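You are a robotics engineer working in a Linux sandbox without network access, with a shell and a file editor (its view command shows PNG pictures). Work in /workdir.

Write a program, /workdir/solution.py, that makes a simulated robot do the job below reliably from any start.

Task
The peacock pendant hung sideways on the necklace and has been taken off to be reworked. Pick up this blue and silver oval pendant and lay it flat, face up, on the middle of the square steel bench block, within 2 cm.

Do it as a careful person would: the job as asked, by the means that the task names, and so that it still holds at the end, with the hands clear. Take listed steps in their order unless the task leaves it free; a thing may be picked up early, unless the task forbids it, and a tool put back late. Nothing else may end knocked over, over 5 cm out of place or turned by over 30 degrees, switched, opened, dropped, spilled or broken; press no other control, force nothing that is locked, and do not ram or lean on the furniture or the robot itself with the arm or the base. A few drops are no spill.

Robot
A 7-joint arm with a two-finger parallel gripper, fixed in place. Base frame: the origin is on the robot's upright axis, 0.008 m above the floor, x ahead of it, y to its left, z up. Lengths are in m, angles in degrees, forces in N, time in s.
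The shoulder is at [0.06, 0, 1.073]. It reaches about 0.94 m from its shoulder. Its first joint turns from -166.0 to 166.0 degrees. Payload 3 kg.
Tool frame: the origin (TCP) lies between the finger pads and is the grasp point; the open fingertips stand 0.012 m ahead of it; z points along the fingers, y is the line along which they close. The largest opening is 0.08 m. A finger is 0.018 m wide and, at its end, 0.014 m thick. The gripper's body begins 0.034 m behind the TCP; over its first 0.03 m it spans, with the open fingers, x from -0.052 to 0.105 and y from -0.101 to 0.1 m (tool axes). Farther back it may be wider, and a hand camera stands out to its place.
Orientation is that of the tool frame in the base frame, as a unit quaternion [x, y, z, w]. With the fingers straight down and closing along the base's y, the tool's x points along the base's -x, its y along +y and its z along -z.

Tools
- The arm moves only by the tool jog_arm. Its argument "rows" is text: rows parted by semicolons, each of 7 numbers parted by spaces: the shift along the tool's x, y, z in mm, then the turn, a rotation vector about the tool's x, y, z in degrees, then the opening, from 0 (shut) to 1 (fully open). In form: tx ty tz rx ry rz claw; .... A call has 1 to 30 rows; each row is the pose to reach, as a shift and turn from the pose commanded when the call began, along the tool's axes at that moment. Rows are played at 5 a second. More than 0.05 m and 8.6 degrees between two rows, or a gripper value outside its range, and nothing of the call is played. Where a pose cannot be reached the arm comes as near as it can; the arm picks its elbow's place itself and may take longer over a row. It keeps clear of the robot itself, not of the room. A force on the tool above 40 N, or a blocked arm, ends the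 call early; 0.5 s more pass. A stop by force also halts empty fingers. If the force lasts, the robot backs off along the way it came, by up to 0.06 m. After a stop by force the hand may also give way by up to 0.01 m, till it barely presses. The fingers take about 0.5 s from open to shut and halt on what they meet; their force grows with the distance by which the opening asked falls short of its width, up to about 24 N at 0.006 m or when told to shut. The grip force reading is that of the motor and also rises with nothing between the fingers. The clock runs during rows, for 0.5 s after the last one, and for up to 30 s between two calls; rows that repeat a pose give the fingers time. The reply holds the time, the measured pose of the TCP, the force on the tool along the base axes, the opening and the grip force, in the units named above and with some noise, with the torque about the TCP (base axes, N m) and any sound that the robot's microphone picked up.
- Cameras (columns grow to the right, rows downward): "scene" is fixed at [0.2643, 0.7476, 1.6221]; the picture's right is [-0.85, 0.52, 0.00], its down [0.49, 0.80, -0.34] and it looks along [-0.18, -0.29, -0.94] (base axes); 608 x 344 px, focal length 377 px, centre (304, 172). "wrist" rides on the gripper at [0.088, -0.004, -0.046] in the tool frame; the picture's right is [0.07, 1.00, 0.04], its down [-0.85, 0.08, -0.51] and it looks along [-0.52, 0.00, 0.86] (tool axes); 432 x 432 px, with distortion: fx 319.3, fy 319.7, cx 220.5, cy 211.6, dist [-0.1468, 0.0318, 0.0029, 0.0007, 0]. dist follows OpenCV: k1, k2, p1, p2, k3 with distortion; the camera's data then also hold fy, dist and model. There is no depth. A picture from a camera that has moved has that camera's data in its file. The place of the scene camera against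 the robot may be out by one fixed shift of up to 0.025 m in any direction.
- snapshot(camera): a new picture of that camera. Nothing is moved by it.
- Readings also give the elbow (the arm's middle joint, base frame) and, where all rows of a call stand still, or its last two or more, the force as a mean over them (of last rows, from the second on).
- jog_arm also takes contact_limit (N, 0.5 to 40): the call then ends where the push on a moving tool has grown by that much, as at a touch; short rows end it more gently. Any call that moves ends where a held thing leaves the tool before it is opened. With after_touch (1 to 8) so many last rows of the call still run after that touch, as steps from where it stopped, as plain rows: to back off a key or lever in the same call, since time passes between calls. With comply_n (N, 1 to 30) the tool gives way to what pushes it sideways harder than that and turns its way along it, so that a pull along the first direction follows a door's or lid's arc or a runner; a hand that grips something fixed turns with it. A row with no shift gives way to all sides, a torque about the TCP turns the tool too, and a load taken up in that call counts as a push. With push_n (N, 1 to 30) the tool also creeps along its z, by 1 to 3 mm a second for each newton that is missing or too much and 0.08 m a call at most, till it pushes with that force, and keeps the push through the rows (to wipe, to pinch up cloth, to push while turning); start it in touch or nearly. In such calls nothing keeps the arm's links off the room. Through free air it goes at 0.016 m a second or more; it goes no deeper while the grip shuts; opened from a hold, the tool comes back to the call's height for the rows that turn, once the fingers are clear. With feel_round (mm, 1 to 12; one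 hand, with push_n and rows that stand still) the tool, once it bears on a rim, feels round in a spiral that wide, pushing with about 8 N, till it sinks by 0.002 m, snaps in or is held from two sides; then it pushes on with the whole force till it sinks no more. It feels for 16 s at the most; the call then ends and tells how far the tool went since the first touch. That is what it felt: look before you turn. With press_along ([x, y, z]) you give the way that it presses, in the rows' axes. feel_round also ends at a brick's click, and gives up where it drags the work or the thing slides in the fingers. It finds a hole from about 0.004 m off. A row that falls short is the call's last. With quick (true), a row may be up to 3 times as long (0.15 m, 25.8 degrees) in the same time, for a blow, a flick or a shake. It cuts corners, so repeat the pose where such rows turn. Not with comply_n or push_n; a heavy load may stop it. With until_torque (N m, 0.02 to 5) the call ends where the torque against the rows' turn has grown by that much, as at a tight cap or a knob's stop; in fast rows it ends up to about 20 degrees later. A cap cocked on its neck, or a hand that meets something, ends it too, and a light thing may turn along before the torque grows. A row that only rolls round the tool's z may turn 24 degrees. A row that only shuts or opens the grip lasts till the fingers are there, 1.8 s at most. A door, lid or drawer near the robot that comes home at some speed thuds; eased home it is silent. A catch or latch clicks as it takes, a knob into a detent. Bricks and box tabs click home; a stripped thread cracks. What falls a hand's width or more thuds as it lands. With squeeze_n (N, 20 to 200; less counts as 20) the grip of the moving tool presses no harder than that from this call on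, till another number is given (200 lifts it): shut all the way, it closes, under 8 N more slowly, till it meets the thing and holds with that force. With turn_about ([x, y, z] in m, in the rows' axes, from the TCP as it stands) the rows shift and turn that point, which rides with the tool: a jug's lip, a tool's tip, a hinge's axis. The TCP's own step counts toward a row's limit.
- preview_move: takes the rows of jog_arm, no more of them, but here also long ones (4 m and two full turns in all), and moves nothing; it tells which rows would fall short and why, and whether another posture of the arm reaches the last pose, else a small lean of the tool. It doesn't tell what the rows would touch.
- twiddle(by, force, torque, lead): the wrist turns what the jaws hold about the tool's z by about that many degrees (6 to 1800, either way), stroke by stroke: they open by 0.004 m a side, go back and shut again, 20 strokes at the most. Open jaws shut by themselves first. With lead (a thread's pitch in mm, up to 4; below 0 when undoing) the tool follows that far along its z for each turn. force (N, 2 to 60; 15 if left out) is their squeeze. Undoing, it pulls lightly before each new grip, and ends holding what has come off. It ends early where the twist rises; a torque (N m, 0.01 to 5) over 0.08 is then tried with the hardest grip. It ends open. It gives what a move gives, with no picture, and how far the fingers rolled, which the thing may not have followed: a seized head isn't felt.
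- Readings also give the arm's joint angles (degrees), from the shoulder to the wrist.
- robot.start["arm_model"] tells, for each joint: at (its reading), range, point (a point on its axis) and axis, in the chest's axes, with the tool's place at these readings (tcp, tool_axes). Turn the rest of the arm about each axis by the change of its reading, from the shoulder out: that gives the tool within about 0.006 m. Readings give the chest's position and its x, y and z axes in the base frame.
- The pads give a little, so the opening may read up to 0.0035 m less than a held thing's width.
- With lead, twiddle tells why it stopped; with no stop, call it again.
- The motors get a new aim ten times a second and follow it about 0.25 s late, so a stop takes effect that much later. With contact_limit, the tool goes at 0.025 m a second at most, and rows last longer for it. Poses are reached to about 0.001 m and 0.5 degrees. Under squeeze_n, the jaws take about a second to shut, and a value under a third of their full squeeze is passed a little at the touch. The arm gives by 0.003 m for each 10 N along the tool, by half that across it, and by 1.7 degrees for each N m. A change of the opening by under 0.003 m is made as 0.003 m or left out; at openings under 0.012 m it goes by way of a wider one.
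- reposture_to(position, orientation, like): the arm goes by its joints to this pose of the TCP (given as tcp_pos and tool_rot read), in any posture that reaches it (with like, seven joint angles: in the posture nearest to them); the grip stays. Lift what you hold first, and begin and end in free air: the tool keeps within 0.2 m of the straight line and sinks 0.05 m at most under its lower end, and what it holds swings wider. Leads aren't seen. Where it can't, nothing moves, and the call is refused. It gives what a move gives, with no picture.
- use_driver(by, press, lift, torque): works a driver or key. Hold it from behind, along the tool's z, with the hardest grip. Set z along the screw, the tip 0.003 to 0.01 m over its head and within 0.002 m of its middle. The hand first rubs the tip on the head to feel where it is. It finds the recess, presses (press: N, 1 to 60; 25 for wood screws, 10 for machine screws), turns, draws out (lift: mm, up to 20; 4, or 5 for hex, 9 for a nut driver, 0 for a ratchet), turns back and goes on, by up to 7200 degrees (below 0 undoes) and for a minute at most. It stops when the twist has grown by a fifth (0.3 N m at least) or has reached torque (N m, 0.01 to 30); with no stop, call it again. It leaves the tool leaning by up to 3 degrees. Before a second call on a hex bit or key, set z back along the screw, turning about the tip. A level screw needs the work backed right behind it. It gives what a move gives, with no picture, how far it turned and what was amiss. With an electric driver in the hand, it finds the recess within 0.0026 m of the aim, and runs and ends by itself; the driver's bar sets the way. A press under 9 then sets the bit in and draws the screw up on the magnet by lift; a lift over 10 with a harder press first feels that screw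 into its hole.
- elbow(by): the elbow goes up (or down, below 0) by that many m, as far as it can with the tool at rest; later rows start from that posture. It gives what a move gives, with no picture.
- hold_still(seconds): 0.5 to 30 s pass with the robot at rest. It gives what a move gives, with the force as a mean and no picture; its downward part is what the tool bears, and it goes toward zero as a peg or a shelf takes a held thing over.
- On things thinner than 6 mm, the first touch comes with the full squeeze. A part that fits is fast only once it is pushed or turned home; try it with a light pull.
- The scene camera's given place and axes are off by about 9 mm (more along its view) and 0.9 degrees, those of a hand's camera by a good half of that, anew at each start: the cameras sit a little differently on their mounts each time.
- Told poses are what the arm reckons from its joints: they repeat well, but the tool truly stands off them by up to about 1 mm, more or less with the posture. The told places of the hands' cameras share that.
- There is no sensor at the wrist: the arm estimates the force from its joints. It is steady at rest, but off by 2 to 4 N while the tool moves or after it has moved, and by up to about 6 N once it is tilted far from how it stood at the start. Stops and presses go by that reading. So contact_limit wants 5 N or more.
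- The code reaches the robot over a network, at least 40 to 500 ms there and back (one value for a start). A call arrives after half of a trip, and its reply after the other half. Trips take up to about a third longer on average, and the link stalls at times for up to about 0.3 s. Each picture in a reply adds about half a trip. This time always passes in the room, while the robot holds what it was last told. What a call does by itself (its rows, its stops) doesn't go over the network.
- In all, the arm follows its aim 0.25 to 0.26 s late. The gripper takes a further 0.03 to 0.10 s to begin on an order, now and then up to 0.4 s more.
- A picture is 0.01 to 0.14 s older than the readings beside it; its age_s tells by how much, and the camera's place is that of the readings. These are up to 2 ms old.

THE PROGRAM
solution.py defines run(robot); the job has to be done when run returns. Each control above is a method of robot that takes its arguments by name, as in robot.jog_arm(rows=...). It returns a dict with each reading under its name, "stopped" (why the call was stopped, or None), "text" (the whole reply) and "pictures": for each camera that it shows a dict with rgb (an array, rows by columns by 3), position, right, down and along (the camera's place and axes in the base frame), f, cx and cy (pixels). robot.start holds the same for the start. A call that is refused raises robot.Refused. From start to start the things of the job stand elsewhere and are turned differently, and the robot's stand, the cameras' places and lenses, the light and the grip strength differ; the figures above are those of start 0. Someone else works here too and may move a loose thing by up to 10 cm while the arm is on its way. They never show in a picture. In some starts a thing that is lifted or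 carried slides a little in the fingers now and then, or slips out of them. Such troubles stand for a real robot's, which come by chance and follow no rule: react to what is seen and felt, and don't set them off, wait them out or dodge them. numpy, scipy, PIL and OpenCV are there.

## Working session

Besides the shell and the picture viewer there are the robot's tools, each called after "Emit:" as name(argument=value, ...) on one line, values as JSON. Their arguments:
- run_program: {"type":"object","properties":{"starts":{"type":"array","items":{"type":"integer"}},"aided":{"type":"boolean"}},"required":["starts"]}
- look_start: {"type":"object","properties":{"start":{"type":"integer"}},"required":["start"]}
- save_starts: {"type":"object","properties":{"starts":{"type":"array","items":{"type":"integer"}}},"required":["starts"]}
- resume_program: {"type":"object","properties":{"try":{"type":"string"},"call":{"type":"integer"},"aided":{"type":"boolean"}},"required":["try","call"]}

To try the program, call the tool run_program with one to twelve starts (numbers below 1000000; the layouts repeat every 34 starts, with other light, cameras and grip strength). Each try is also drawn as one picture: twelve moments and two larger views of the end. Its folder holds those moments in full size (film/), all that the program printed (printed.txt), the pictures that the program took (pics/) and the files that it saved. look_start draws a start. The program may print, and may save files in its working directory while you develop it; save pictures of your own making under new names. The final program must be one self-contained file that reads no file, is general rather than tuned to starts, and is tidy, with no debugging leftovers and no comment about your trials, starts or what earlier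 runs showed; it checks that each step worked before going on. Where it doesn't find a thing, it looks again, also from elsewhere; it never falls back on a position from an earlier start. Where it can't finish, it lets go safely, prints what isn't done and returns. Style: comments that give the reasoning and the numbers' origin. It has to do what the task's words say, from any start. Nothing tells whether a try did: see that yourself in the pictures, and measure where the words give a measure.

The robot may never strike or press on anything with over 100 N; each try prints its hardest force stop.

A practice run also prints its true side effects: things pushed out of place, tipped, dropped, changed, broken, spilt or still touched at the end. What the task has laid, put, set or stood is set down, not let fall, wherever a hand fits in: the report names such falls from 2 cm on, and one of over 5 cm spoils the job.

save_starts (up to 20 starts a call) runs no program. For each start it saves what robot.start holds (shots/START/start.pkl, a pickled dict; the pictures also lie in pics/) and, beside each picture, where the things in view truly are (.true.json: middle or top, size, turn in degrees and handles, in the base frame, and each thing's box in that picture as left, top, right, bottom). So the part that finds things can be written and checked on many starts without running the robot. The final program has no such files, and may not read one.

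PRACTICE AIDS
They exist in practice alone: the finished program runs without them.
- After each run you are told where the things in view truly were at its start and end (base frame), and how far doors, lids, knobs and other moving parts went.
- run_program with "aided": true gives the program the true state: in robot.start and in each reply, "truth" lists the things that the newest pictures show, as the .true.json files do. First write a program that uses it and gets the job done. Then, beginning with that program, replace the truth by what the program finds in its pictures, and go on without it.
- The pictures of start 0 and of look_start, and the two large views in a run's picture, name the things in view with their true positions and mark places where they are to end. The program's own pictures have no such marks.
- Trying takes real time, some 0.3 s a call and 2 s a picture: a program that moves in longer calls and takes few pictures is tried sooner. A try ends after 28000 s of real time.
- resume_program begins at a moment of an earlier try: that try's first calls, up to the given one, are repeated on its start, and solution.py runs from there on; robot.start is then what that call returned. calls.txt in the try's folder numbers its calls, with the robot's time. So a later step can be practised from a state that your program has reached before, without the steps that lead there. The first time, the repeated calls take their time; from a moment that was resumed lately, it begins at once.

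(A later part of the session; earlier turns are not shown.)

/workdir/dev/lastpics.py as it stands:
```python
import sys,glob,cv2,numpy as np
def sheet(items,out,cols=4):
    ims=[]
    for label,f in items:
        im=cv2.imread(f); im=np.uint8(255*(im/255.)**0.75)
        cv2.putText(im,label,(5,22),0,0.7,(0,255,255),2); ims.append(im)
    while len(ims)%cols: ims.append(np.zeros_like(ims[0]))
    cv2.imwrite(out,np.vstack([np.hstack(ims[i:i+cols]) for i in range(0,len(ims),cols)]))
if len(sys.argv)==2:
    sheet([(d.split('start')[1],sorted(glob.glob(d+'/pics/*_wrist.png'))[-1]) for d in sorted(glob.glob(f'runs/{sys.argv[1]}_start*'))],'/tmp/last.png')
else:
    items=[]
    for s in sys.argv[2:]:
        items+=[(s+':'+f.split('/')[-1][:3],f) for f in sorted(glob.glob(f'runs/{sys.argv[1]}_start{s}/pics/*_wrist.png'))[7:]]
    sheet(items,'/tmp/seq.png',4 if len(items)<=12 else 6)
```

Emit:
run_program(starts=[458,443,445,448,449,450,456,457,465,466,471,474])

```text
start 458: the program ran to its end; ended at 54 s after 34 calls; force stops 0; side effects: none; picture: runs/051_start458/film.png
truly, at the start (base frame, m): peacock pendant middle [0.394, 0.417, 0.769], turned -180.0 degrees; bench block face top [0.266, 0.711, 0.782], turned -47.0 degrees; round pendant blank middle [0.721, 0.321, 0.764], turned -39.0 degrees; stone bead link middle [0.675, 0.415, 0.767], turned 141.0 degrees; chain-nose pliers middle [0.562, 0.487, 0.768], turned -50.0 degrees; stone bead link middle [0.698, 0.395, 0.767], turned -39.0 degrees; stone bead link middle [0.652, 0.459, 0.767], turned 98.0 degrees; wire-wrapped silk bead middle [0.674, 0.447, 0.768], turned -77.0 degrees; wire-wrapped silk bead middle [0.729, 0.391, 0.769], turned -40.0 degrees; chain-nose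 pliers handle middle [0.585, 0.518, 0.768], turned to -0.0 degrees (shut 17.0, open 0.0); stone bead link middle [0.756, 0.386, 0.767], turned -135.0 degrees; lobster clasp middle [0.716, 0.449, 0.765], turned -148.0 degrees; small clear bag middle [0.727, 0.457, 0.764]; wire-wrapped silk bead middle [0.78, 0.398, 0.769], turned 12.0 degrees
truly, at the end (base frame, m): peacock pendant middle [0.265, 0.711, 0.788], turned 163.0 degrees; bench block face top [0.266, 0.711, 0.782], turned -47.0 degrees; steel bench block middle [0.266, 0.711, 0.773], turned -41.0 degrees; flat-nose pliers handle middle [0.359, 0.633, 0.768], turned to -0.0 degrees (shut 17.0, open 0.0); flat-nose pliers middle [0.387, 0.608, 0.768], turned 36.0 degrees; turquoise bead middle [0.335, 0.698, 0.767], turned -22.0 degrees; copper disc middle [0.299, 0.776, 0.764], turned -67.0 degrees; carnelian bead middle [0.415, 0.69, 0.767], turned 4.0 degrees; copper disc middle [0.175, 0.796, 0.764], turned 3.0 degrees; copper disc middle [0.182, 0.831, 0.764], turned -37.0 degrees; caliper slide middle [0.313, 0.873, 0.77], slid to 0.022 (shut 0.0, open 0.1); ear wire middle [0.5, 0.729, 0.768], turned 3.0 degrees; howlite bead middle [0.482, 0.763, 0.771], turned 89.0 degrees; digital caliper middle [0.341, 0.86, 0.768], turned -1.0 degrees; tiger eye bead middle [0.5, 0.762, 0.773], turned 42.0 degrees; chain-nose pliers middle [0.562, 0.487, 0.768], turned -50.0 degrees
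truly, parts that move: chain-nose pliers handle turns from 17 (shut) to 0 (open) degrees: -0 at the start, -0 to -0 on the way, -0 at the end; flat-nose pliers handle turns from 17 (shut) to 0 (open) degrees: -0 at the start, -0 to -0 on the way, -0 at the end; bead box catch turns from 0 (shut) to 30 (open) degrees: -0 at the start, -0 to -0 on the way, -0 at the end; caliper slide slides from 0 (shut) to 100 (open) mm: 22 at the start, 22 to 22 on the way, 22 at the end; bead box lid turns from 0 (shut) to 105 (open) degrees: 93.4 at the start, 93.4 to 93.4 on the way, 93.4 at the end; white task lamp switch turns from 0 (shut) to 60 (open) degrees: 60 at the start, 60 to 60 on the way, 60 at the end
Done: the pendant lies face up on the middle of the bench block.

start 443: the program ran to its end; ended at 53 s after 34 calls; force stops 0; side effects: none; picture: runs/051_start443/film.png
truly, at the start (base frame, m): peacock pendant middle [0.464, 0.375, 0.772], turned -101.0 degrees; bench block face top [0.433, 0.654, 0.785], turned -62.0 degrees; chain-nose pliers middle [0.651, 0.316, 0.77], turned 5.0 degrees; chain-nose pliers handle middle [0.64, 0.35, 0.77], turned to -0.0 degrees (shut 17.0, open 0.0); flat-nose pliers middle [0.544, 0.472, 0.77], turned 45.0 degrees; flat-nose pliers handle middle [0.513, 0.491, 0.77], turned to -0.0 degrees (shut 17.0, open 0.0); stone bead link middle [0.755, 0.294, 0.77], turned 31.0 degrees
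truly, at the end (base frame, m): peacock pendant middle [0.431, 0.653, 0.791], turned -29.0 degrees; bench block face top [0.433, 0.654, 0.785], turned -62.0 degrees; turquoise bead middle [0.471, 0.511, 0.77], turned 47.0 degrees; copper disc middle [0.335, 0.65, 0.767], turned -97.0 degrees; steel bench block middle [0.433, 0.654, 0.775], turned -56.0 degrees; flat-nose pliers handle middle [0.513, 0.491, 0.77], turned to -0.0 degrees (shut 17.0, open 0.0); flat-nose pliers middle [0.544, 0.472, 0.77], turned 45.0 degrees; copper disc middle [0.396, 0.737, 0.767], turned -32.0 degrees; copper disc middle [0.376, 0.754, 0.767], turned -33.0 degrees; carnelian bead middle [0.535, 0.678, 0.77], turned -95.0 degrees; caliper slide middle [0.478, 0.794, 0.772], slid to 0.022 (shut 0.0, open 0.1); digital caliper middle [0.502, 0.776, 0.77], turned -12.0 degrees; chasing hammer middle [0.337, 0.79, 0.778], turned 53.0 degrees; chain-nose pliers handle middle [0.64, 0.35, 0.77], turned to -0.0 degrees (shut 17.0, open 0.0); stone bead link middle [0.679, 0.623, 0.774], turned -71.0 degrees; chain-nose pliers middle [0.651, 0.316, 0.77], turned 5.0 degrees
truly, parts that move: chain-nose pliers handle turns from 17 (shut) to 0 (open) degrees: -0 at the start, -0 to -0 on the way, -0 at the end; flat-nose pliers handle turns from 17 (shut) to 0 (open) degrees: -0 at the start, -0 to -0 on the way, -0 at the end; caliper slide slides from 0 (shut) to 100 (open) mm: 22 at the start, 22 to 22 on the way, 22 at the end; bead box lid turns from 0 (shut) to 105 (open) degrees: 94.5 at the start, 94.5 to 94.5 on the way, 94.5 at the end; white task lamp switch turns from 0 (shut) to 60 (open) degrees: 60 at the start, 60 to 60 on the way, 60 at the end
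Done: the pendant lies face up on the middle of the bench block.

start 445: the program ran to its end; ended at 60 s after 34 calls; force stops 0; side effects: none; picture: runs/051_start445/film.png
truly, at the start (base frame, m): peacock pendant middle [0.418, 0.46, 0.772], turned -73.0 degrees; bench block face top [0.375, 0.657, 0.785], turned -52.0 degrees; copper disc middle [0.29, 0.706, 0.767], turned -25.0 degrees; copper disc middle [0.293, 0.739, 0.767], turned -35.0 degrees
truly, at the end (base frame, m): peacock pendant middle [0.376, 0.658, 0.791], turned -28.0 degrees; bench block face top [0.375, 0.657, 0.785], turned -52.0 degrees; turquoise bead middle [0.384, 0.546, 0.77], turned 12.0 degrees; steel bench block middle [0.375, 0.657, 0.776], turned -46.0 degrees; copper disc middle [0.29, 0.706, 0.767], turned -25.0 degrees; carnelian bead middle [0.48, 0.611, 0.77], turned -10.0 degrees; flat-nose pliers handle middle [0.516, 0.536, 0.771], turned to -0.0 degrees (shut 17.0, open 0.0); flat-nose pliers middle [0.536, 0.506, 0.771], turned 20.0 degrees; copper disc middle [0.293, 0.739, 0.767], turned -35.0 degrees; copper disc middle [0.337, 0.759, 0.767], turned -73.0 degrees; stone bead link middle [0.554, 0.641, 0.774], turned -59.0 degrees; stone bead link middle [0.569, 0.647, 0.774], turned -84.0 degrees; ear wire middle [0.538, 0.702, 0.771], turned -61.0 degrees; caliper slide middle [0.394, 0.819, 0.773], slid to 0.022 (shut 0.0, open 0.1); turquoise bead middle [0.596, 0.64, 0.775], turned 119.0 degrees; turquoise bead middle [0.585, 0.669, 0.775], turned 25.0 degrees
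truly, parts that move: flat-nose pliers handle turns from 17 (shut) to 0 (open) degrees: -0 at the start, -0 to -0 on the way, -0 at the end; chain-nose pliers handle turns from 17 (shut) to 0 (open) degrees: -0 at the start, -0 to -0 on the way, -0 at the end; bead box catch turns from 0 (shut) to 30 (open) degrees: -0 at the start, -0 to -0 on the way, -0 at the end; caliper slide slides from 0 (shut) to 100 (open) mm: 22 at the start, 22 to 22 on the way, 22 at the end; large jump ring end turns from 0 (shut) to 35 (open) degrees: 0 at the start, 0 to 0 on the way, 0 at the end; large jump ring end turns from 0 (shut) to 35 (open) degrees: -0 at the start, -0 to -0 on the way, -0 at the end
Done: the pendant lies face up on the middle of the bench block.

start 448: the program ran to its end; ended at 53 s after 33 calls; force stops 0; side effects: none; picture: runs/051_start448/film.png
truly, at the start (base frame, m): peacock pendant middle [0.411, 0.458, 0.759], turned -122.0 degrees; bench block face top [0.308, 0.745, 0.773], turned -36.0 degrees; chain-nose pliers middle [0.602, 0.483, 0.758], turned -29.0 degrees; flat-nose pliers middle [0.511, 0.657, 0.758], turned -11.0 degrees; copper disc middle [0.226, 0.723, 0.754], turned 20.0 degrees; steel bench block middle [0.308, 0.745, 0.763], turned -30.0 degrees; chain-nose pliers handle middle [0.611, 0.517, 0.758], turned to -0.0 degrees (shut 17.0, open 0.0); flat-nose pliers handle middle [0.51, 0.695, 0.759], turned to -0.0 degrees (shut 17.0, open 0.0); wire-wrapped silk bead middle [0.68, 0.508, 0.759], turned -76.0 degrees
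truly, at the end (base frame, m): peacock pendant middle [0.308, 0.743, 0.778], turned -18.0 degrees; bench block face top [0.308, 0.745, 0.773], turned -36.0 degrees; copper disc middle [0.226, 0.723, 0.754], turned 20.0 degrees; steel bench block middle [0.308, 0.745, 0.763], turned -30.0 degrees; turquoise bead middle [0.414, 0.693, 0.758], turned -20.0 degrees; flat-nose pliers middle [0.511, 0.657, 0.758], turned -11.0 degrees; copper disc middle [0.239, 0.826, 0.754], turned -59.0 degrees; carnelian bead middle [0.464, 0.734, 0.758], turned -95.0 degrees; copper disc middle [0.31, 0.833, 0.754], turned -49.0 degrees; flat-nose pliers handle middle [0.51, 0.695, 0.759], turned to -0.0 degrees (shut 17.0, open 0.0); chain-nose pliers middle [0.602, 0.483, 0.758], turned -29.0 degrees; chasing hammer middle [0.207, 0.857, 0.766], turned 69.0 degrees; caliper slide middle [0.357, 0.913, 0.76], slid to 0.022 (shut 0.0, open 0.1); digital caliper middle [0.381, 0.893, 0.758], turned -16.0 degrees; chain-nose pliers handle middle [0.611, 0.517, 0.758], turned to -0.0 degrees (shut 17.0, open 0.0); stone bead link middle [0.587, 0.745, 0.762], turned -24.0 degrees
truly, parts that move: chain-nose pliers handle turns from 17 (shut) to 0 (open) degrees: -0 at the start, -0 to -0 on the way, -0 at the end; flat-nose pliers handle turns from 17 (shut) to 0 (open) degrees: -0 at the start, -0 to -0 on the way, -0 at the end; caliper slide slides from 0 (shut) to 100 (open) mm: 22 at the start, 22 to 22 on the way, 22 at the end
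Done: the pendant lies face up on the middle of the bench block.

start 449: the program ran to its end; ended at 69 s after 34 calls; force stops 0; side effects: none; picture: runs/051_start449/film.png
truly, at the start (base frame, m): peacock pendant middle [0.321, 0.624, 0.775], turned 43.0 degrees; bench block face top [0.485, 0.621, 0.788], turned -34.0 degrees
truly, at the end (base frame, m): peacock pendant middle [0.486, 0.619, 0.794], turned -36.0 degrees; bench block face top [0.485, 0.621, 0.788], turned -34.0 degrees; turquoise bead middle [0.527, 0.554, 0.773], turned 4.0 degrees; steel bench block middle [0.485, 0.621, 0.779], turned -28.0 degrees; copper disc middle [0.4, 0.661, 0.77], turned -70.0 degrees; copper disc middle [0.426, 0.672, 0.77], turned -54.0 degrees; carnelian bead middle [0.612, 0.545, 0.773], turned -1.0 degrees; copper disc middle [0.542, 0.659, 0.77], turned -95.0 degrees; flat-nose pliers middle [0.648, 0.466, 0.774], turned -31.0 degrees; flat-nose pliers handle middle [0.659, 0.5, 0.774], turned to -0.0 degrees (shut 17.0, open 0.0); caliper slide middle [0.518, 0.736, 0.776], slid to 0.022 (shut 0.0, open 0.1); digital caliper middle [0.541, 0.715, 0.774], turned -18.0 degrees; howlite bead middle [0.697, 0.64, 0.777], turned -11.0 degrees; howlite bead middle [0.702, 0.657, 0.777], turned 130.0 degrees; chain-nose pliers handle middle [0.682, 0.295, 0.774], turned to -0.0 degrees (shut 17.0, open 0.0); chasing hammer middle [0.352, 0.807, 0.782], turned 27.0 degrees
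truly, parts that move: caliper slide slides from 0 (shut) to 100 (open) mm: 22 at the start, 22 to 22 on the way, 22 at the end; flat-nose pliers handle turns from 17 (shut) to 0 (open) degrees: -0 at the start, -0 to -0 on the way, -0 at the end; chain-nose pliers handle turns from 17 (shut) to 0 (open) degrees: -0 at the start, -0 to -0 on the way, -0 at the end; bead box lid turns from 0 (shut) to 105 (open) degrees: 105 at the start, 105 to 105 on the way, 105 at the end
Done: the pendant lies face up on the middle of the bench block.

start 450: the program ran to its end; ended at 53 s after 34 calls; force stops 0; side effects: none; picture: runs/051_start450/film.png
truly, at the start (base frame, m): peacock pendant middle [0.071, 0.612, 0.761], turned -64.0 degrees; bench block face top [0.269, 0.713, 0.774], turned -35.0 degrees; flat-nose pliers middle [0.452, 0.535, 0.76], turned 2.0 degrees; flat-nose pliers handle middle [0.443, 0.57, 0.76], turned to -0.0 degrees (shut 17.0, open 0.0); chain-nose pliers middle [0.596, 0.456, 0.76], turned -55.0 degrees; chain-nose pliers handle middle [0.621, 0.484, 0.76], turned to -0.0 degrees (shut 17.0, open 0.0); stone bead link middle [0.651, 0.467, 0.76], turned 138.0 degrees; stone bead link middle [0.685, 0.403, 0.76], turned 141.0 degrees; wire-wrapped silk bead middle [0.684, 0.435, 0.761], turned -78.0 degrees; stone bead link middle [0.708, 0.384, 0.76], turned -40.0 degrees
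truly, at the end (base frame, m): peacock pendant middle [0.271, 0.714, 0.78], turned -20.0 degrees; bench block face top [0.269, 0.713, 0.774], turned -35.0 degrees; copper disc middle [0.2, 0.674, 0.756], turned -2.0 degrees; steel bench block middle [0.269, 0.713, 0.765], turned -29.0 degrees; carnelian bead middle [0.344, 0.709, 0.759], turned -49.0 degrees; turquoise bead middle [0.395, 0.661, 0.759], turned 35.0 degrees; flat-nose pliers middle [0.452, 0.535, 0.76], turned 2.0 degrees; flat-nose pliers handle middle [0.443, 0.57, 0.76], turned to -0.0 degrees (shut 17.0, open 0.0); copper disc middle [0.305, 0.781, 0.756], turned -26.0 degrees; copper disc middle [0.183, 0.791, 0.756], turned -4.0 degrees; howlite bead middle [0.462, 0.728, 0.763], turned 2.0 degrees; howlite bead middle [0.462, 0.745, 0.763], turned 143.0 degrees; jasper bead middle [0.46, 0.766, 0.764], turned 2.0 degrees; howlite bead middle [0.477, 0.744, 0.763], turned 49.0 degrees; howlite bead middle [0.493, 0.729, 0.763], turned 96.0 degrees; jasper bead middle [0.46, 0.783, 0.764], turned 143.0 degrees
truly, parts that move: flat-nose pliers handle turns from 17 (shut) to 0 (open) degrees: -0 at the start, -0 to -0 on the way, -0 at the end; chain-nose pliers handle turns from 17 (shut) to 0 (open) degrees: -0 at the start, -0 to -0 on the way, -0 at the end; bead box catch turns from 0 (shut) to 30 (open) degrees: -0 at the start, -0 to -0 on the way, -0 at the end; bead box lid turns from 0 (shut) to 105 (open) degrees: 105 at the start, 105 to 105 on the way, 105 at the end; caliper slide slides from 0 (shut) to 100 (open) mm: 22 at the start, 22 to 22 on the way, 22 at the end; white task lamp switch turns from 0 (shut) to 60 (open) degrees: 60 at the start, 60 to 60 on the way, 60 at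 the end
Done: the pendant lies face up on the middle of the bench block.

start 456: the program ran to its end; ended at 76 s after 49 calls; force stops 0; side effects: none; picture: runs/051_start456/film.png
truly, at the start (base frame, m): peacock pendant middle [0.467, 0.279, 0.764], turned 169.0 degrees; bench block face top [0.432, 0.612, 0.777], turned -56.0 degrees; flat-nose pliers middle [0.599, 0.444, 0.763], turned -26.0 degrees; chain-nose pliers middle [0.654, 0.293, 0.762], turned -107.0 degrees; flat-nose pliers handle middle [0.608, 0.482, 0.763], turned to -0.0 degrees (shut 17.0, open 0.0); turquoise bead middle [0.531, 0.559, 0.762], turned 38.0 degrees; chain-nose pliers handle middle [0.689, 0.29, 0.763], turned to -0.0 degrees (shut 17.0, open 0.0); steel bench block middle [0.432, 0.612, 0.768], turned -50.0 degrees
truly, at the end (base frame, m): peacock pendant middle [0.431, 0.613, 0.783], turned 148.0 degrees; bench block face top [0.432, 0.612, 0.777], turned -56.0 degrees; steel bench block middle [0.432, 0.612, 0.768], turned -50.0 degrees; copper disc middle [0.409, 0.67, 0.759], turned -7.0 degrees; turquoise bead middle [0.531, 0.559, 0.762], turned 38.0 degrees; copper disc middle [0.373, 0.689, 0.759], turned -80.0 degrees; carnelian bead middle [0.537, 0.602, 0.762], turned -32.0 degrees; copper disc middle [0.47, 0.673, 0.759], turned -104.0 degrees; flat-nose pliers middle [0.599, 0.444, 0.763], turned -26.0 degrees; flat-nose pliers handle middle [0.608, 0.482, 0.763], turned to -0.0 degrees (shut 17.0, open 0.0); digital caliper middle [0.5, 0.761, 0.763], turned -96.0 degrees; stone bead link middle [0.641, 0.642, 0.766], turned -79.0 degrees; caliper slide middle [0.515, 0.787, 0.765], slid to 0.022 (shut 0.0, open 0.1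); stone bead link middle [0.657, 0.643, 0.766], turned -104.0 degrees; chasing hammer middle [0.336, 0.789, 0.771], turned 35.0 degrees; turquoise bead middle [0.681, 0.627, 0.767], turned 99.0 degrees
truly, parts that move: flat-nose pliers handle turns from 17 (shut) to 0 (open) degrees: -0 at the start, -0 to -0 on the way, -0 at the end; chain-nose pliers handle turns from 17 (shut) to 0 (open) degrees: -0 at the start, -0 to -0 on the way, -0 at the end; caliper slide slides from 0 (shut) to 100 (open) mm: 22 at the start, 22 to 22 on the way, 22 at the end; bead box lid turns from 0 (shut) to 105 (open) degrees: 92.5 at the start, 92.5 to 92.5 on the way, 92.5 at the end; white task lamp switch turns from 0 (shut) to 60 (open) degrees: 60 at the start, 60 to 60 on the way, 60 at the end
Done: the pendant lies face up on the middle of the bench block.

start 457: the program ran to its end; ended at 57 s after 41 calls; force stops 0; side effects: none; picture: runs/051_start457/film.png
truly, at the start (base frame, m): peacock pendant middle [0.18, 0.553, 0.773], turned 39.0 degrees; bench block face top [0.376, 0.667, 0.786], turned -48.0 degrees; turquoise bead middle [0.423, 0.52, 0.771], turned 41.0 degrees; flat-nose pliers handle middle [0.511, 0.572, 0.772], turned to -0.0 degrees (shut 17.0, open 0.0); flat-nose pliers middle [0.547, 0.567, 0.772], turned 69.0 degrees; chain-nose pliers middle [0.618, 0.361, 0.772], turned -12.0 degrees; chain-nose pliers handle middle [0.617, 0.398, 0.772], turned to -0.0 degrees (shut 17.0, open 0.0); steel bench block middle [0.376, 0.667, 0.777], turned -42.0 degrees; copper disc middle [0.287, 0.647, 0.768], turned -26.0 degrees; stone bead link middle [0.702, 0.406, 0.772], turned 105.0 degrees; copper disc middle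 [0.414, 0.729, 0.768], turned -88.0 degrees; stone bead link middle [0.61, 0.659, 0.775], turned -57.0 degrees; stone bead link middle [0.705, 0.292, 0.772], turned 147.0 degrees; wire-wrapped silk bead middle [0.733, 0.344, 0.773], turned -85.0 degrees; stone bead link middle [0.624, 0.665, 0.775], turned -82.0 degrees; turquoise bead middle [0.651, 0.66, 0.776], turned 121.0 degrees
truly, at the end (base frame, m): peacock pendant middle [0.375, 0.668, 0.792], turned -28.0 degrees; bench block face top [0.376, 0.667, 0.786], turned -48.0 degrees; turquoise bead middle [0.423, 0.52, 0.771], turned 41.0 degrees; copper disc middle [0.287, 0.647, 0.768], turned -26.0 degrees; steel bench block middle [0.376, 0.667, 0.777], turned -42.0 degrees; flat-nose pliers handle middle [0.511, 0.572, 0.772], turned to -0.0 degrees (shut 17.0, open 0.0); carnelian bead middle [0.437, 0.702, 0.771], turned -18.0 degrees; copper disc middle [0.414, 0.729, 0.768], turned -88.0 degrees; flat-nose pliers middle [0.547, 0.567, 0.772], turned 69.0 degrees; copper disc middle [0.335, 0.77, 0.768], turned -89.0 degrees; digital caliper middle [0.429, 0.818, 0.772], turned -92.0 degrees; stone bead link middle [0.61, 0.659, 0.775], turned -57.0 degrees; ear wire middle [0.593, 0.716, 0.772], turned -59.0 degrees; caliper slide middle [0.443, 0.846, 0.774], slid to 0.022 (shut 0.0, open 0.1); stone bead link middle [0.624, 0.665, 0.775], turned -82.0 degrees; chasing hammer middle [0.277, 0.808, 0.78], turned 60.0 degrees
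truly, parts that move: flat-nose pliers handle turns from 17 (shut) to 0 (open) degrees: -0 at the start, -0 to -0 on the way, -0 at the end; chain-nose pliers handle turns from 17 (shut) to 0 (open) degrees: -0 at the start, -0 to -0 on the way, -0 at the end; caliper slide slides from 0 (shut) to 100 (open) mm: 22 at the start, 22 to 22 on the way, 22 at the end
Done: the pendant lies face up on the middle of the bench block.

start 465: the program ran to its end; ended at 69 s after 46 calls; force stops 0; side effects: none; picture: runs/051_start465/film.png
truly, at the start (base frame, m): peacock pendant middle [0.397, 0.427, 0.769], turned 71.0 degrees; bench block face top [0.406, 0.694, 0.782], turned -61.0 degrees; copper disc middle [0.323, 0.73, 0.764], turned -22.0 degrees; turquoise bead middle [0.433, 0.611, 0.767], turned -28.0 degrees; steel bench block middle [0.406, 0.694, 0.773], turned -55.0 degrees; copper disc middle [0.362, 0.746, 0.764], turned 4.0 degrees
truly, at the end (base frame, m): peacock pendant middle [0.406, 0.694, 0.788], turned 154.0 degrees; bench block face top [0.406, 0.694, 0.782], turned -61.0 degrees; turquoise bead middle [0.433, 0.611, 0.767], turned -28.0 degrees; steel bench block middle [0.406, 0.694, 0.773], turned -55.0 degrees; copper disc middle [0.323, 0.73, 0.764], turned -22.0 degrees; carnelian bead middle [0.512, 0.616, 0.767], turned -92.0 degrees; copper disc middle [0.362, 0.746, 0.764], turned 4.0 degrees; copper disc middle [0.377, 0.777, 0.764], turned -79.0 degrees; flat-nose pliers handle middle [0.578, 0.546, 0.768], turned to -0.0 degrees (shut 17.0, open 0.0); flat-nose pliers middle [0.605, 0.528, 0.767], turned 44.0 degrees; digital caliper middle [0.466, 0.828, 0.768], turned -27.0 degrees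; chasing hammer middle [0.294, 0.804, 0.776], turned 66.0 degrees; caliper slide middle [0.447, 0.851, 0.77], slid to 0.022 (shut 0.0, open 0.1); howlite bead middle [0.612, 0.727, 0.771], turned 83.0 degrees; chain-nose pliers middle [0.658, 0.415, 0.768], turned -98.0 degrees; tiger eye bead middle [0.631, 0.724, 0.773], turned 36.0 degrees
truly, parts that move: flat-nose pliers handle turns from 17 (shut) to 0 (open) degrees: -0 at the start, -0 to -0 on the way, -0 at the end; caliper slide slides from 0 (shut) to 100 (open) mm: 22 at the start, 22 to 22 on the way, 22 at the end; chain-nose pliers handle turns from 17 (shut) to 0 (open) degrees: -0 at the start, -0 to -0 on the way, -0 at the end; large jump ring end turns from 0 (shut) to 35 (open) degrees: 0 at the start, 0 to 0 on the way, 0 at the end
Done: the pendant lies face up on the middle of the bench block.

start 466: the program ran to its end; ended at 82 s after 50 calls; force stops 0; side effects: none; picture: runs/051_start466/film.png
truly, at the start (base frame, m): peacock pendant middle [0.458, 0.385, 0.775], turned -142.0 degrees; bench block face top [0.417, 0.677, 0.789], turned -53.0 degrees; flat-nose pliers middle [0.598, 0.505, 0.774], turned -19.0 degrees; flat-nose pliers handle middle [0.602, 0.538, 0.774], turned to -0.0 degrees (shut 17.0, open 0.0); turquoise bead middle [0.487, 0.628, 0.773], turned 17.0 degrees; steel bench block middle [0.417, 0.677, 0.779], turned -47.0 degrees; chain-nose pliers middle [0.707, 0.412, 0.774], turned -83.0 degrees
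truly, at the end (base frame, m): peacock pendant middle [0.411, 0.669, 0.794], turned 67.0 degrees; bench block face top [0.416, 0.676, 0.789], turned -53.0 degrees; steel bench block middle [0.416, 0.676, 0.779], turned -47.0 degrees; copper disc middle [0.306, 0.701, 0.77], turned -96.0 degrees; turquoise bead middle [0.487, 0.628, 0.773], turned 17.0 degrees; flat-nose pliers middle [0.598, 0.505, 0.774], turned -19.0 degrees; copper disc middle [0.333, 0.774, 0.77], turned -13.0 degrees; copper disc middle [0.433, 0.771, 0.77], turned -59.0 degrees; flat-nose pliers handle middle [0.602, 0.538, 0.774], turned to -0.0 degrees (shut 17.0, open 0.0); carnelian bead middle [0.559, 0.691, 0.773], turned -10.0 degrees; digital caliper middle [0.497, 0.793, 0.774], turned -71.0 degrees; caliper slide middle [0.5, 0.823, 0.776], slid to 0.022 (shut 0.0, open 0.1); chasing hammer middle [0.358, 0.813, 0.782], turned 71.0 degrees; chain-nose pliers middle [0.707, 0.412, 0.774], turned -83.0 degrees; tiger eye bead middle [0.652, 0.75, 0.779], turned 20.0 degrees; stone bead link middle [0.69, 0.686, 0.778], turned -17.0 degrees
truly, parts that move: flat-nose pliers handle turns from 17 (shut) to 0 (open) degrees: -0 at the start, -0 to -0 on the way, -0 at the end; chain-nose pliers handle turns from 17 (shut) to 0 (open) degrees: -0 at the start, -0 to -0 on the way, -0 at the end; caliper slide slides from 0 (shut) to 100 (open) mm: 22 at the start, 22 to 22 on the way, 22 at the end; large jump ring end turns from 0 (shut) to 35 (open) degrees: 0 at the start, 0 to 0 on the way, 0 at the end; large jump ring end turns from 0 (shut) to 35 (open) degrees: -0 at the start, -0 to -0 on the way, -0 at the end; large jump ring end turns from 0 (shut) to 35 (open) degrees: -0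 at the start, -0 to -0 on the way, -0 at the end
Done: the pendant lies face up on the middle of the bench block.

start 471: the program ran to its end; ended at 61 s after 34 calls; force stops 0; side effects: none; picture: runs/051_start471/film.png
truly, at the start (base frame, m): peacock pendant middle [0.559, 0.33, 0.771], turned 56.0 degrees; bench block face top [0.432, 0.632, 0.785], turned -57.0 degrees; stone bead link middle [0.745, 0.209, 0.77], turned 156.0 degrees
truly, at the end (base frame, m): peacock pendant middle [0.431, 0.632, 0.79], turned 148.0 degrees; bench block face top [0.432, 0.632, 0.785], turned -57.0 degrees; turquoise bead middle [0.46, 0.482, 0.77], turned -21.0 degrees; steel bench block middle [0.432, 0.632, 0.775], turned -51.0 degrees; copper disc middle [0.306, 0.646, 0.766], turned -51.0 degrees; copper disc middle [0.359, 0.676, 0.766], turned -107.0 degrees; flat-nose pliers handle middle [0.538, 0.481, 0.77], turned to -0.0 degrees (shut 17.0, open 0.0); carnelian bead middle [0.534, 0.593, 0.77], turned -59.0 degrees; flat-nose pliers middle [0.555, 0.45, 0.77], turned 16.0 degrees; copper disc middle [0.415, 0.702, 0.766], turned -57.0 degrees; caliper slide middle [0.491, 0.752, 0.772], slid to 0.022 (shut 0.0, open 0.1); digital caliper middle [0.515, 0.733, 0.77], turned -13.0 degrees; ear wire middle [0.673, 0.652, 0.77], turned -71.0 degrees; chain-nose pliers middle [0.677, 0.356, 0.77], turned -95.0 degrees; chasing hammer middle [0.373, 0.828, 0.778], turned 17.0 degrees; tiger eye bead middle [0.71, 0.632, 0.776], turned 63.0 degrees
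truly, parts that move: flat-nose pliers handle turns from 17 (shut) to 0 (open) degrees: -0 at the start, -0 to -0 on the way, -0 at the end; chain-nose pliers handle turns from 17 (shut) to 0 (open) degrees: -0 at the start, -0 to -0 on the way, -0 at the end; caliper slide slides from 0 (shut) to 100 (open) mm: 22 at the start, 22 to 22 on the way, 22 at the end; bead box lid turns from 0 (shut) to 105 (open) degrees: 105 at the start, 105 to 105 on the way, 105 at the end; white task lamp switch turns from 0 (shut) to 60 (open) degrees: 60 at the start, 60 to 60 on the way, 60 at the end
Done: the pendant lies face up on the middle of the bench block.

start 474: the program ran to its end; ended at 58 s after 34 calls; force stops 0; side effects: none; picture: runs/051_start474/film.png
truly, at the start (base frame, m): peacock pendant middle [0.397, 0.28, 0.77], turned 13.0 degrees; bench block face top [0.394, 0.634, 0.784], turned -57.0 degrees; copper disc middle [0.309, 0.624, 0.765], turned -40.0 degrees; turquoise bead middle [0.412, 0.525, 0.768], turned -16.0 degrees; steel bench block middle [0.394, 0.634, 0.774], turned -51.0 degrees; copper disc middle [0.344, 0.744, 0.765], turned -13.0 degrees; copper disc middle [0.386, 0.719, 0.765], turned -50.0 degrees; carnelian bead middle [0.483, 0.558, 0.768], turned -90.0 degrees
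truly, at the end (base frame, m): peacock pendant middle [0.393, 0.634, 0.789], turned -27.0 degrees; bench block face top [0.394, 0.634, 0.784], turned -57.0 degrees; turquoise bead middle [0.412, 0.525, 0.768], turned -16.0 degrees; copper disc middle [0.309, 0.624, 0.765], turned -40.0 degrees; steel bench block middle [0.394, 0.634, 0.774], turned -51.0 degrees; carnelian bead middle [0.483, 0.558, 0.768], turned -90.0 degrees; copper disc middle [0.386, 0.719, 0.765], turned -50.0 degrees; copper disc middle [0.344, 0.744, 0.765], turned -13.0 degrees; flat-nose pliers handle middle [0.561, 0.451, 0.769], turned to -0.0 degrees (shut 17.0, open 0.0); flat-nose pliers middle [0.595, 0.449, 0.769], turned 75.0 degrees; caliper slide middle [0.494, 0.798, 0.771], slid to 0.022 (shut 0.0, open 0.1); digital caliper middle [0.518, 0.779, 0.769], turned -14.0 degrees; stone bead link middle [0.658, 0.62, 0.773], turned -89.0 degrees; stone bead link middle [0.674, 0.617, 0.773], turned -114.0 degrees; chasing hammer middle [0.369, 0.824, 0.777], turned 49.0 degrees; turquoise bead middle [0.698, 0.628, 0.773], turned -5.0 degrees
truly, parts that move: flat-nose pliers handle turns from 17 (shut) to 0 (open) degrees: -0 at the start, -0 to -0 on the way, -0 at the end; chain-nose pliers handle turns from 17 (shut) to 0 (open) degrees: -0 at the start, -0 to -0 on the way, -0 at the end; bead box catch turns from 0 (shut) to 30 (open) degrees: -0 at the start, -0 to -0 on the way, -0 at the end; caliper slide slides from 0 (shut) to 100 (open) mm: 22 at the start, 22 to 22 on the way, 22 at the end; bead box lid turns from 0 (shut) to 105 (open) degrees: 105 at the start, 105 to 105 on the way, 105 at the end
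Done: the pendant lies face up on the middle of the bench block.
```

```bash
cd /workdir && cmp solution.py dev/main.py && wc -l solution.py && python dev/lastpics.py 051 && ls runs/051
```

```text
1095 solution.pyls: cannot access 'runs/051': No such file or directory
```

View /tmp/last.png

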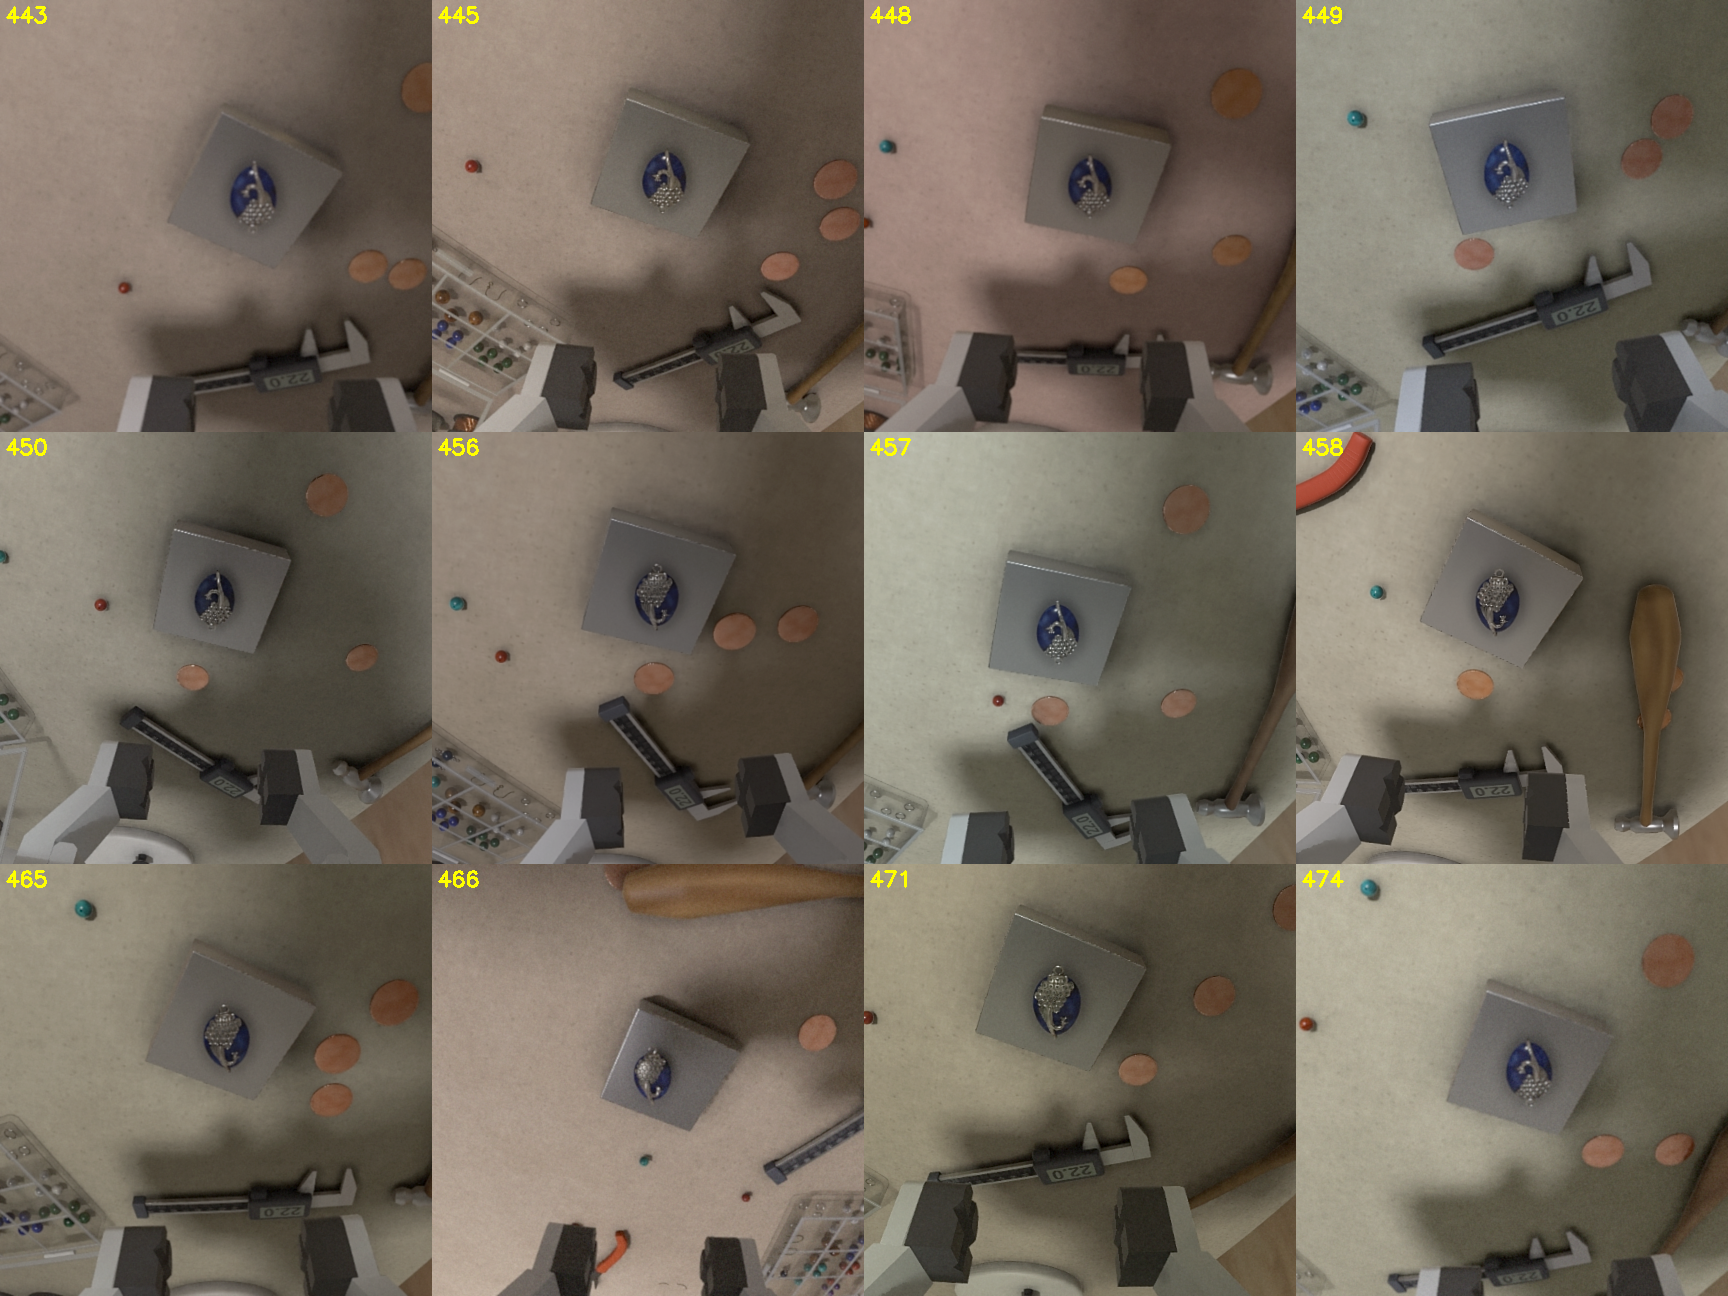

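```bash
cd /workdir && cat dev/lastpics.py; ls -d runs/*051* ; python dev/lastpics.py 051 456 457 465 466; for s in 456 457 465 466; do echo == $s; cat runs/*051*$s*/printed.txt; done
```

```text
import sys,glob,cv2,numpy as np
def sheet(items,out,cols=4):
    ims=[]
    for label,f in items:
        im=cv2.imread(f); im=np.uint8(255*(im/255.)**0.75)
        cv2.putText(im,label,(5,22),0,0.7,(0,255,255),2); ims.append(im)
    while len(ims)%cols: ims.append(np.zeros_like(ims[0]))
    cv2.imwrite(out,np.vstack([np.hstack(ims[i:i+cols]) for i in range(0,len(ims),cols)]))
if len(sys.argv)==2:
    sheet([(d.split('start')[1],sorted(glob.glob(d+'/pics/*_wrist.png'))[-1]) for d in sorted(glob.glob(f'runs/{sys.argv[1]}_start*'))],'/tmp/last.png')
else:
    items=[]
    for s in sys.argv[2:]:
        items+=[(s+':'+f.split('/')[-1][:3],f) for f in sorted(glob.glob(f'runs/{sys.argv[1]}_start{s}/pics/*_wrist.png'))[7:]]
    sheet(items,'/tmp/seq.png',4 if len(items)<=12 else 6)
runs/051_start443
runs/051_start445
runs/051_start448
runs/051_start449
runs/051_start450
runs/051_start456
runs/051_start457
runs/051_start458
runs/051_start465
runs/051_start466
runs/051_start471
runs/051_start474
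== 456
Done: the pendant lies face up on the middle of the bench block.
== 457
Done: the pendant lies face up on the middle of the bench block.
== 465
Done: the pendant lies face up on the middle of the bench block.
== 466
Done: the pendant lies face up on the middle of the bench block.
```

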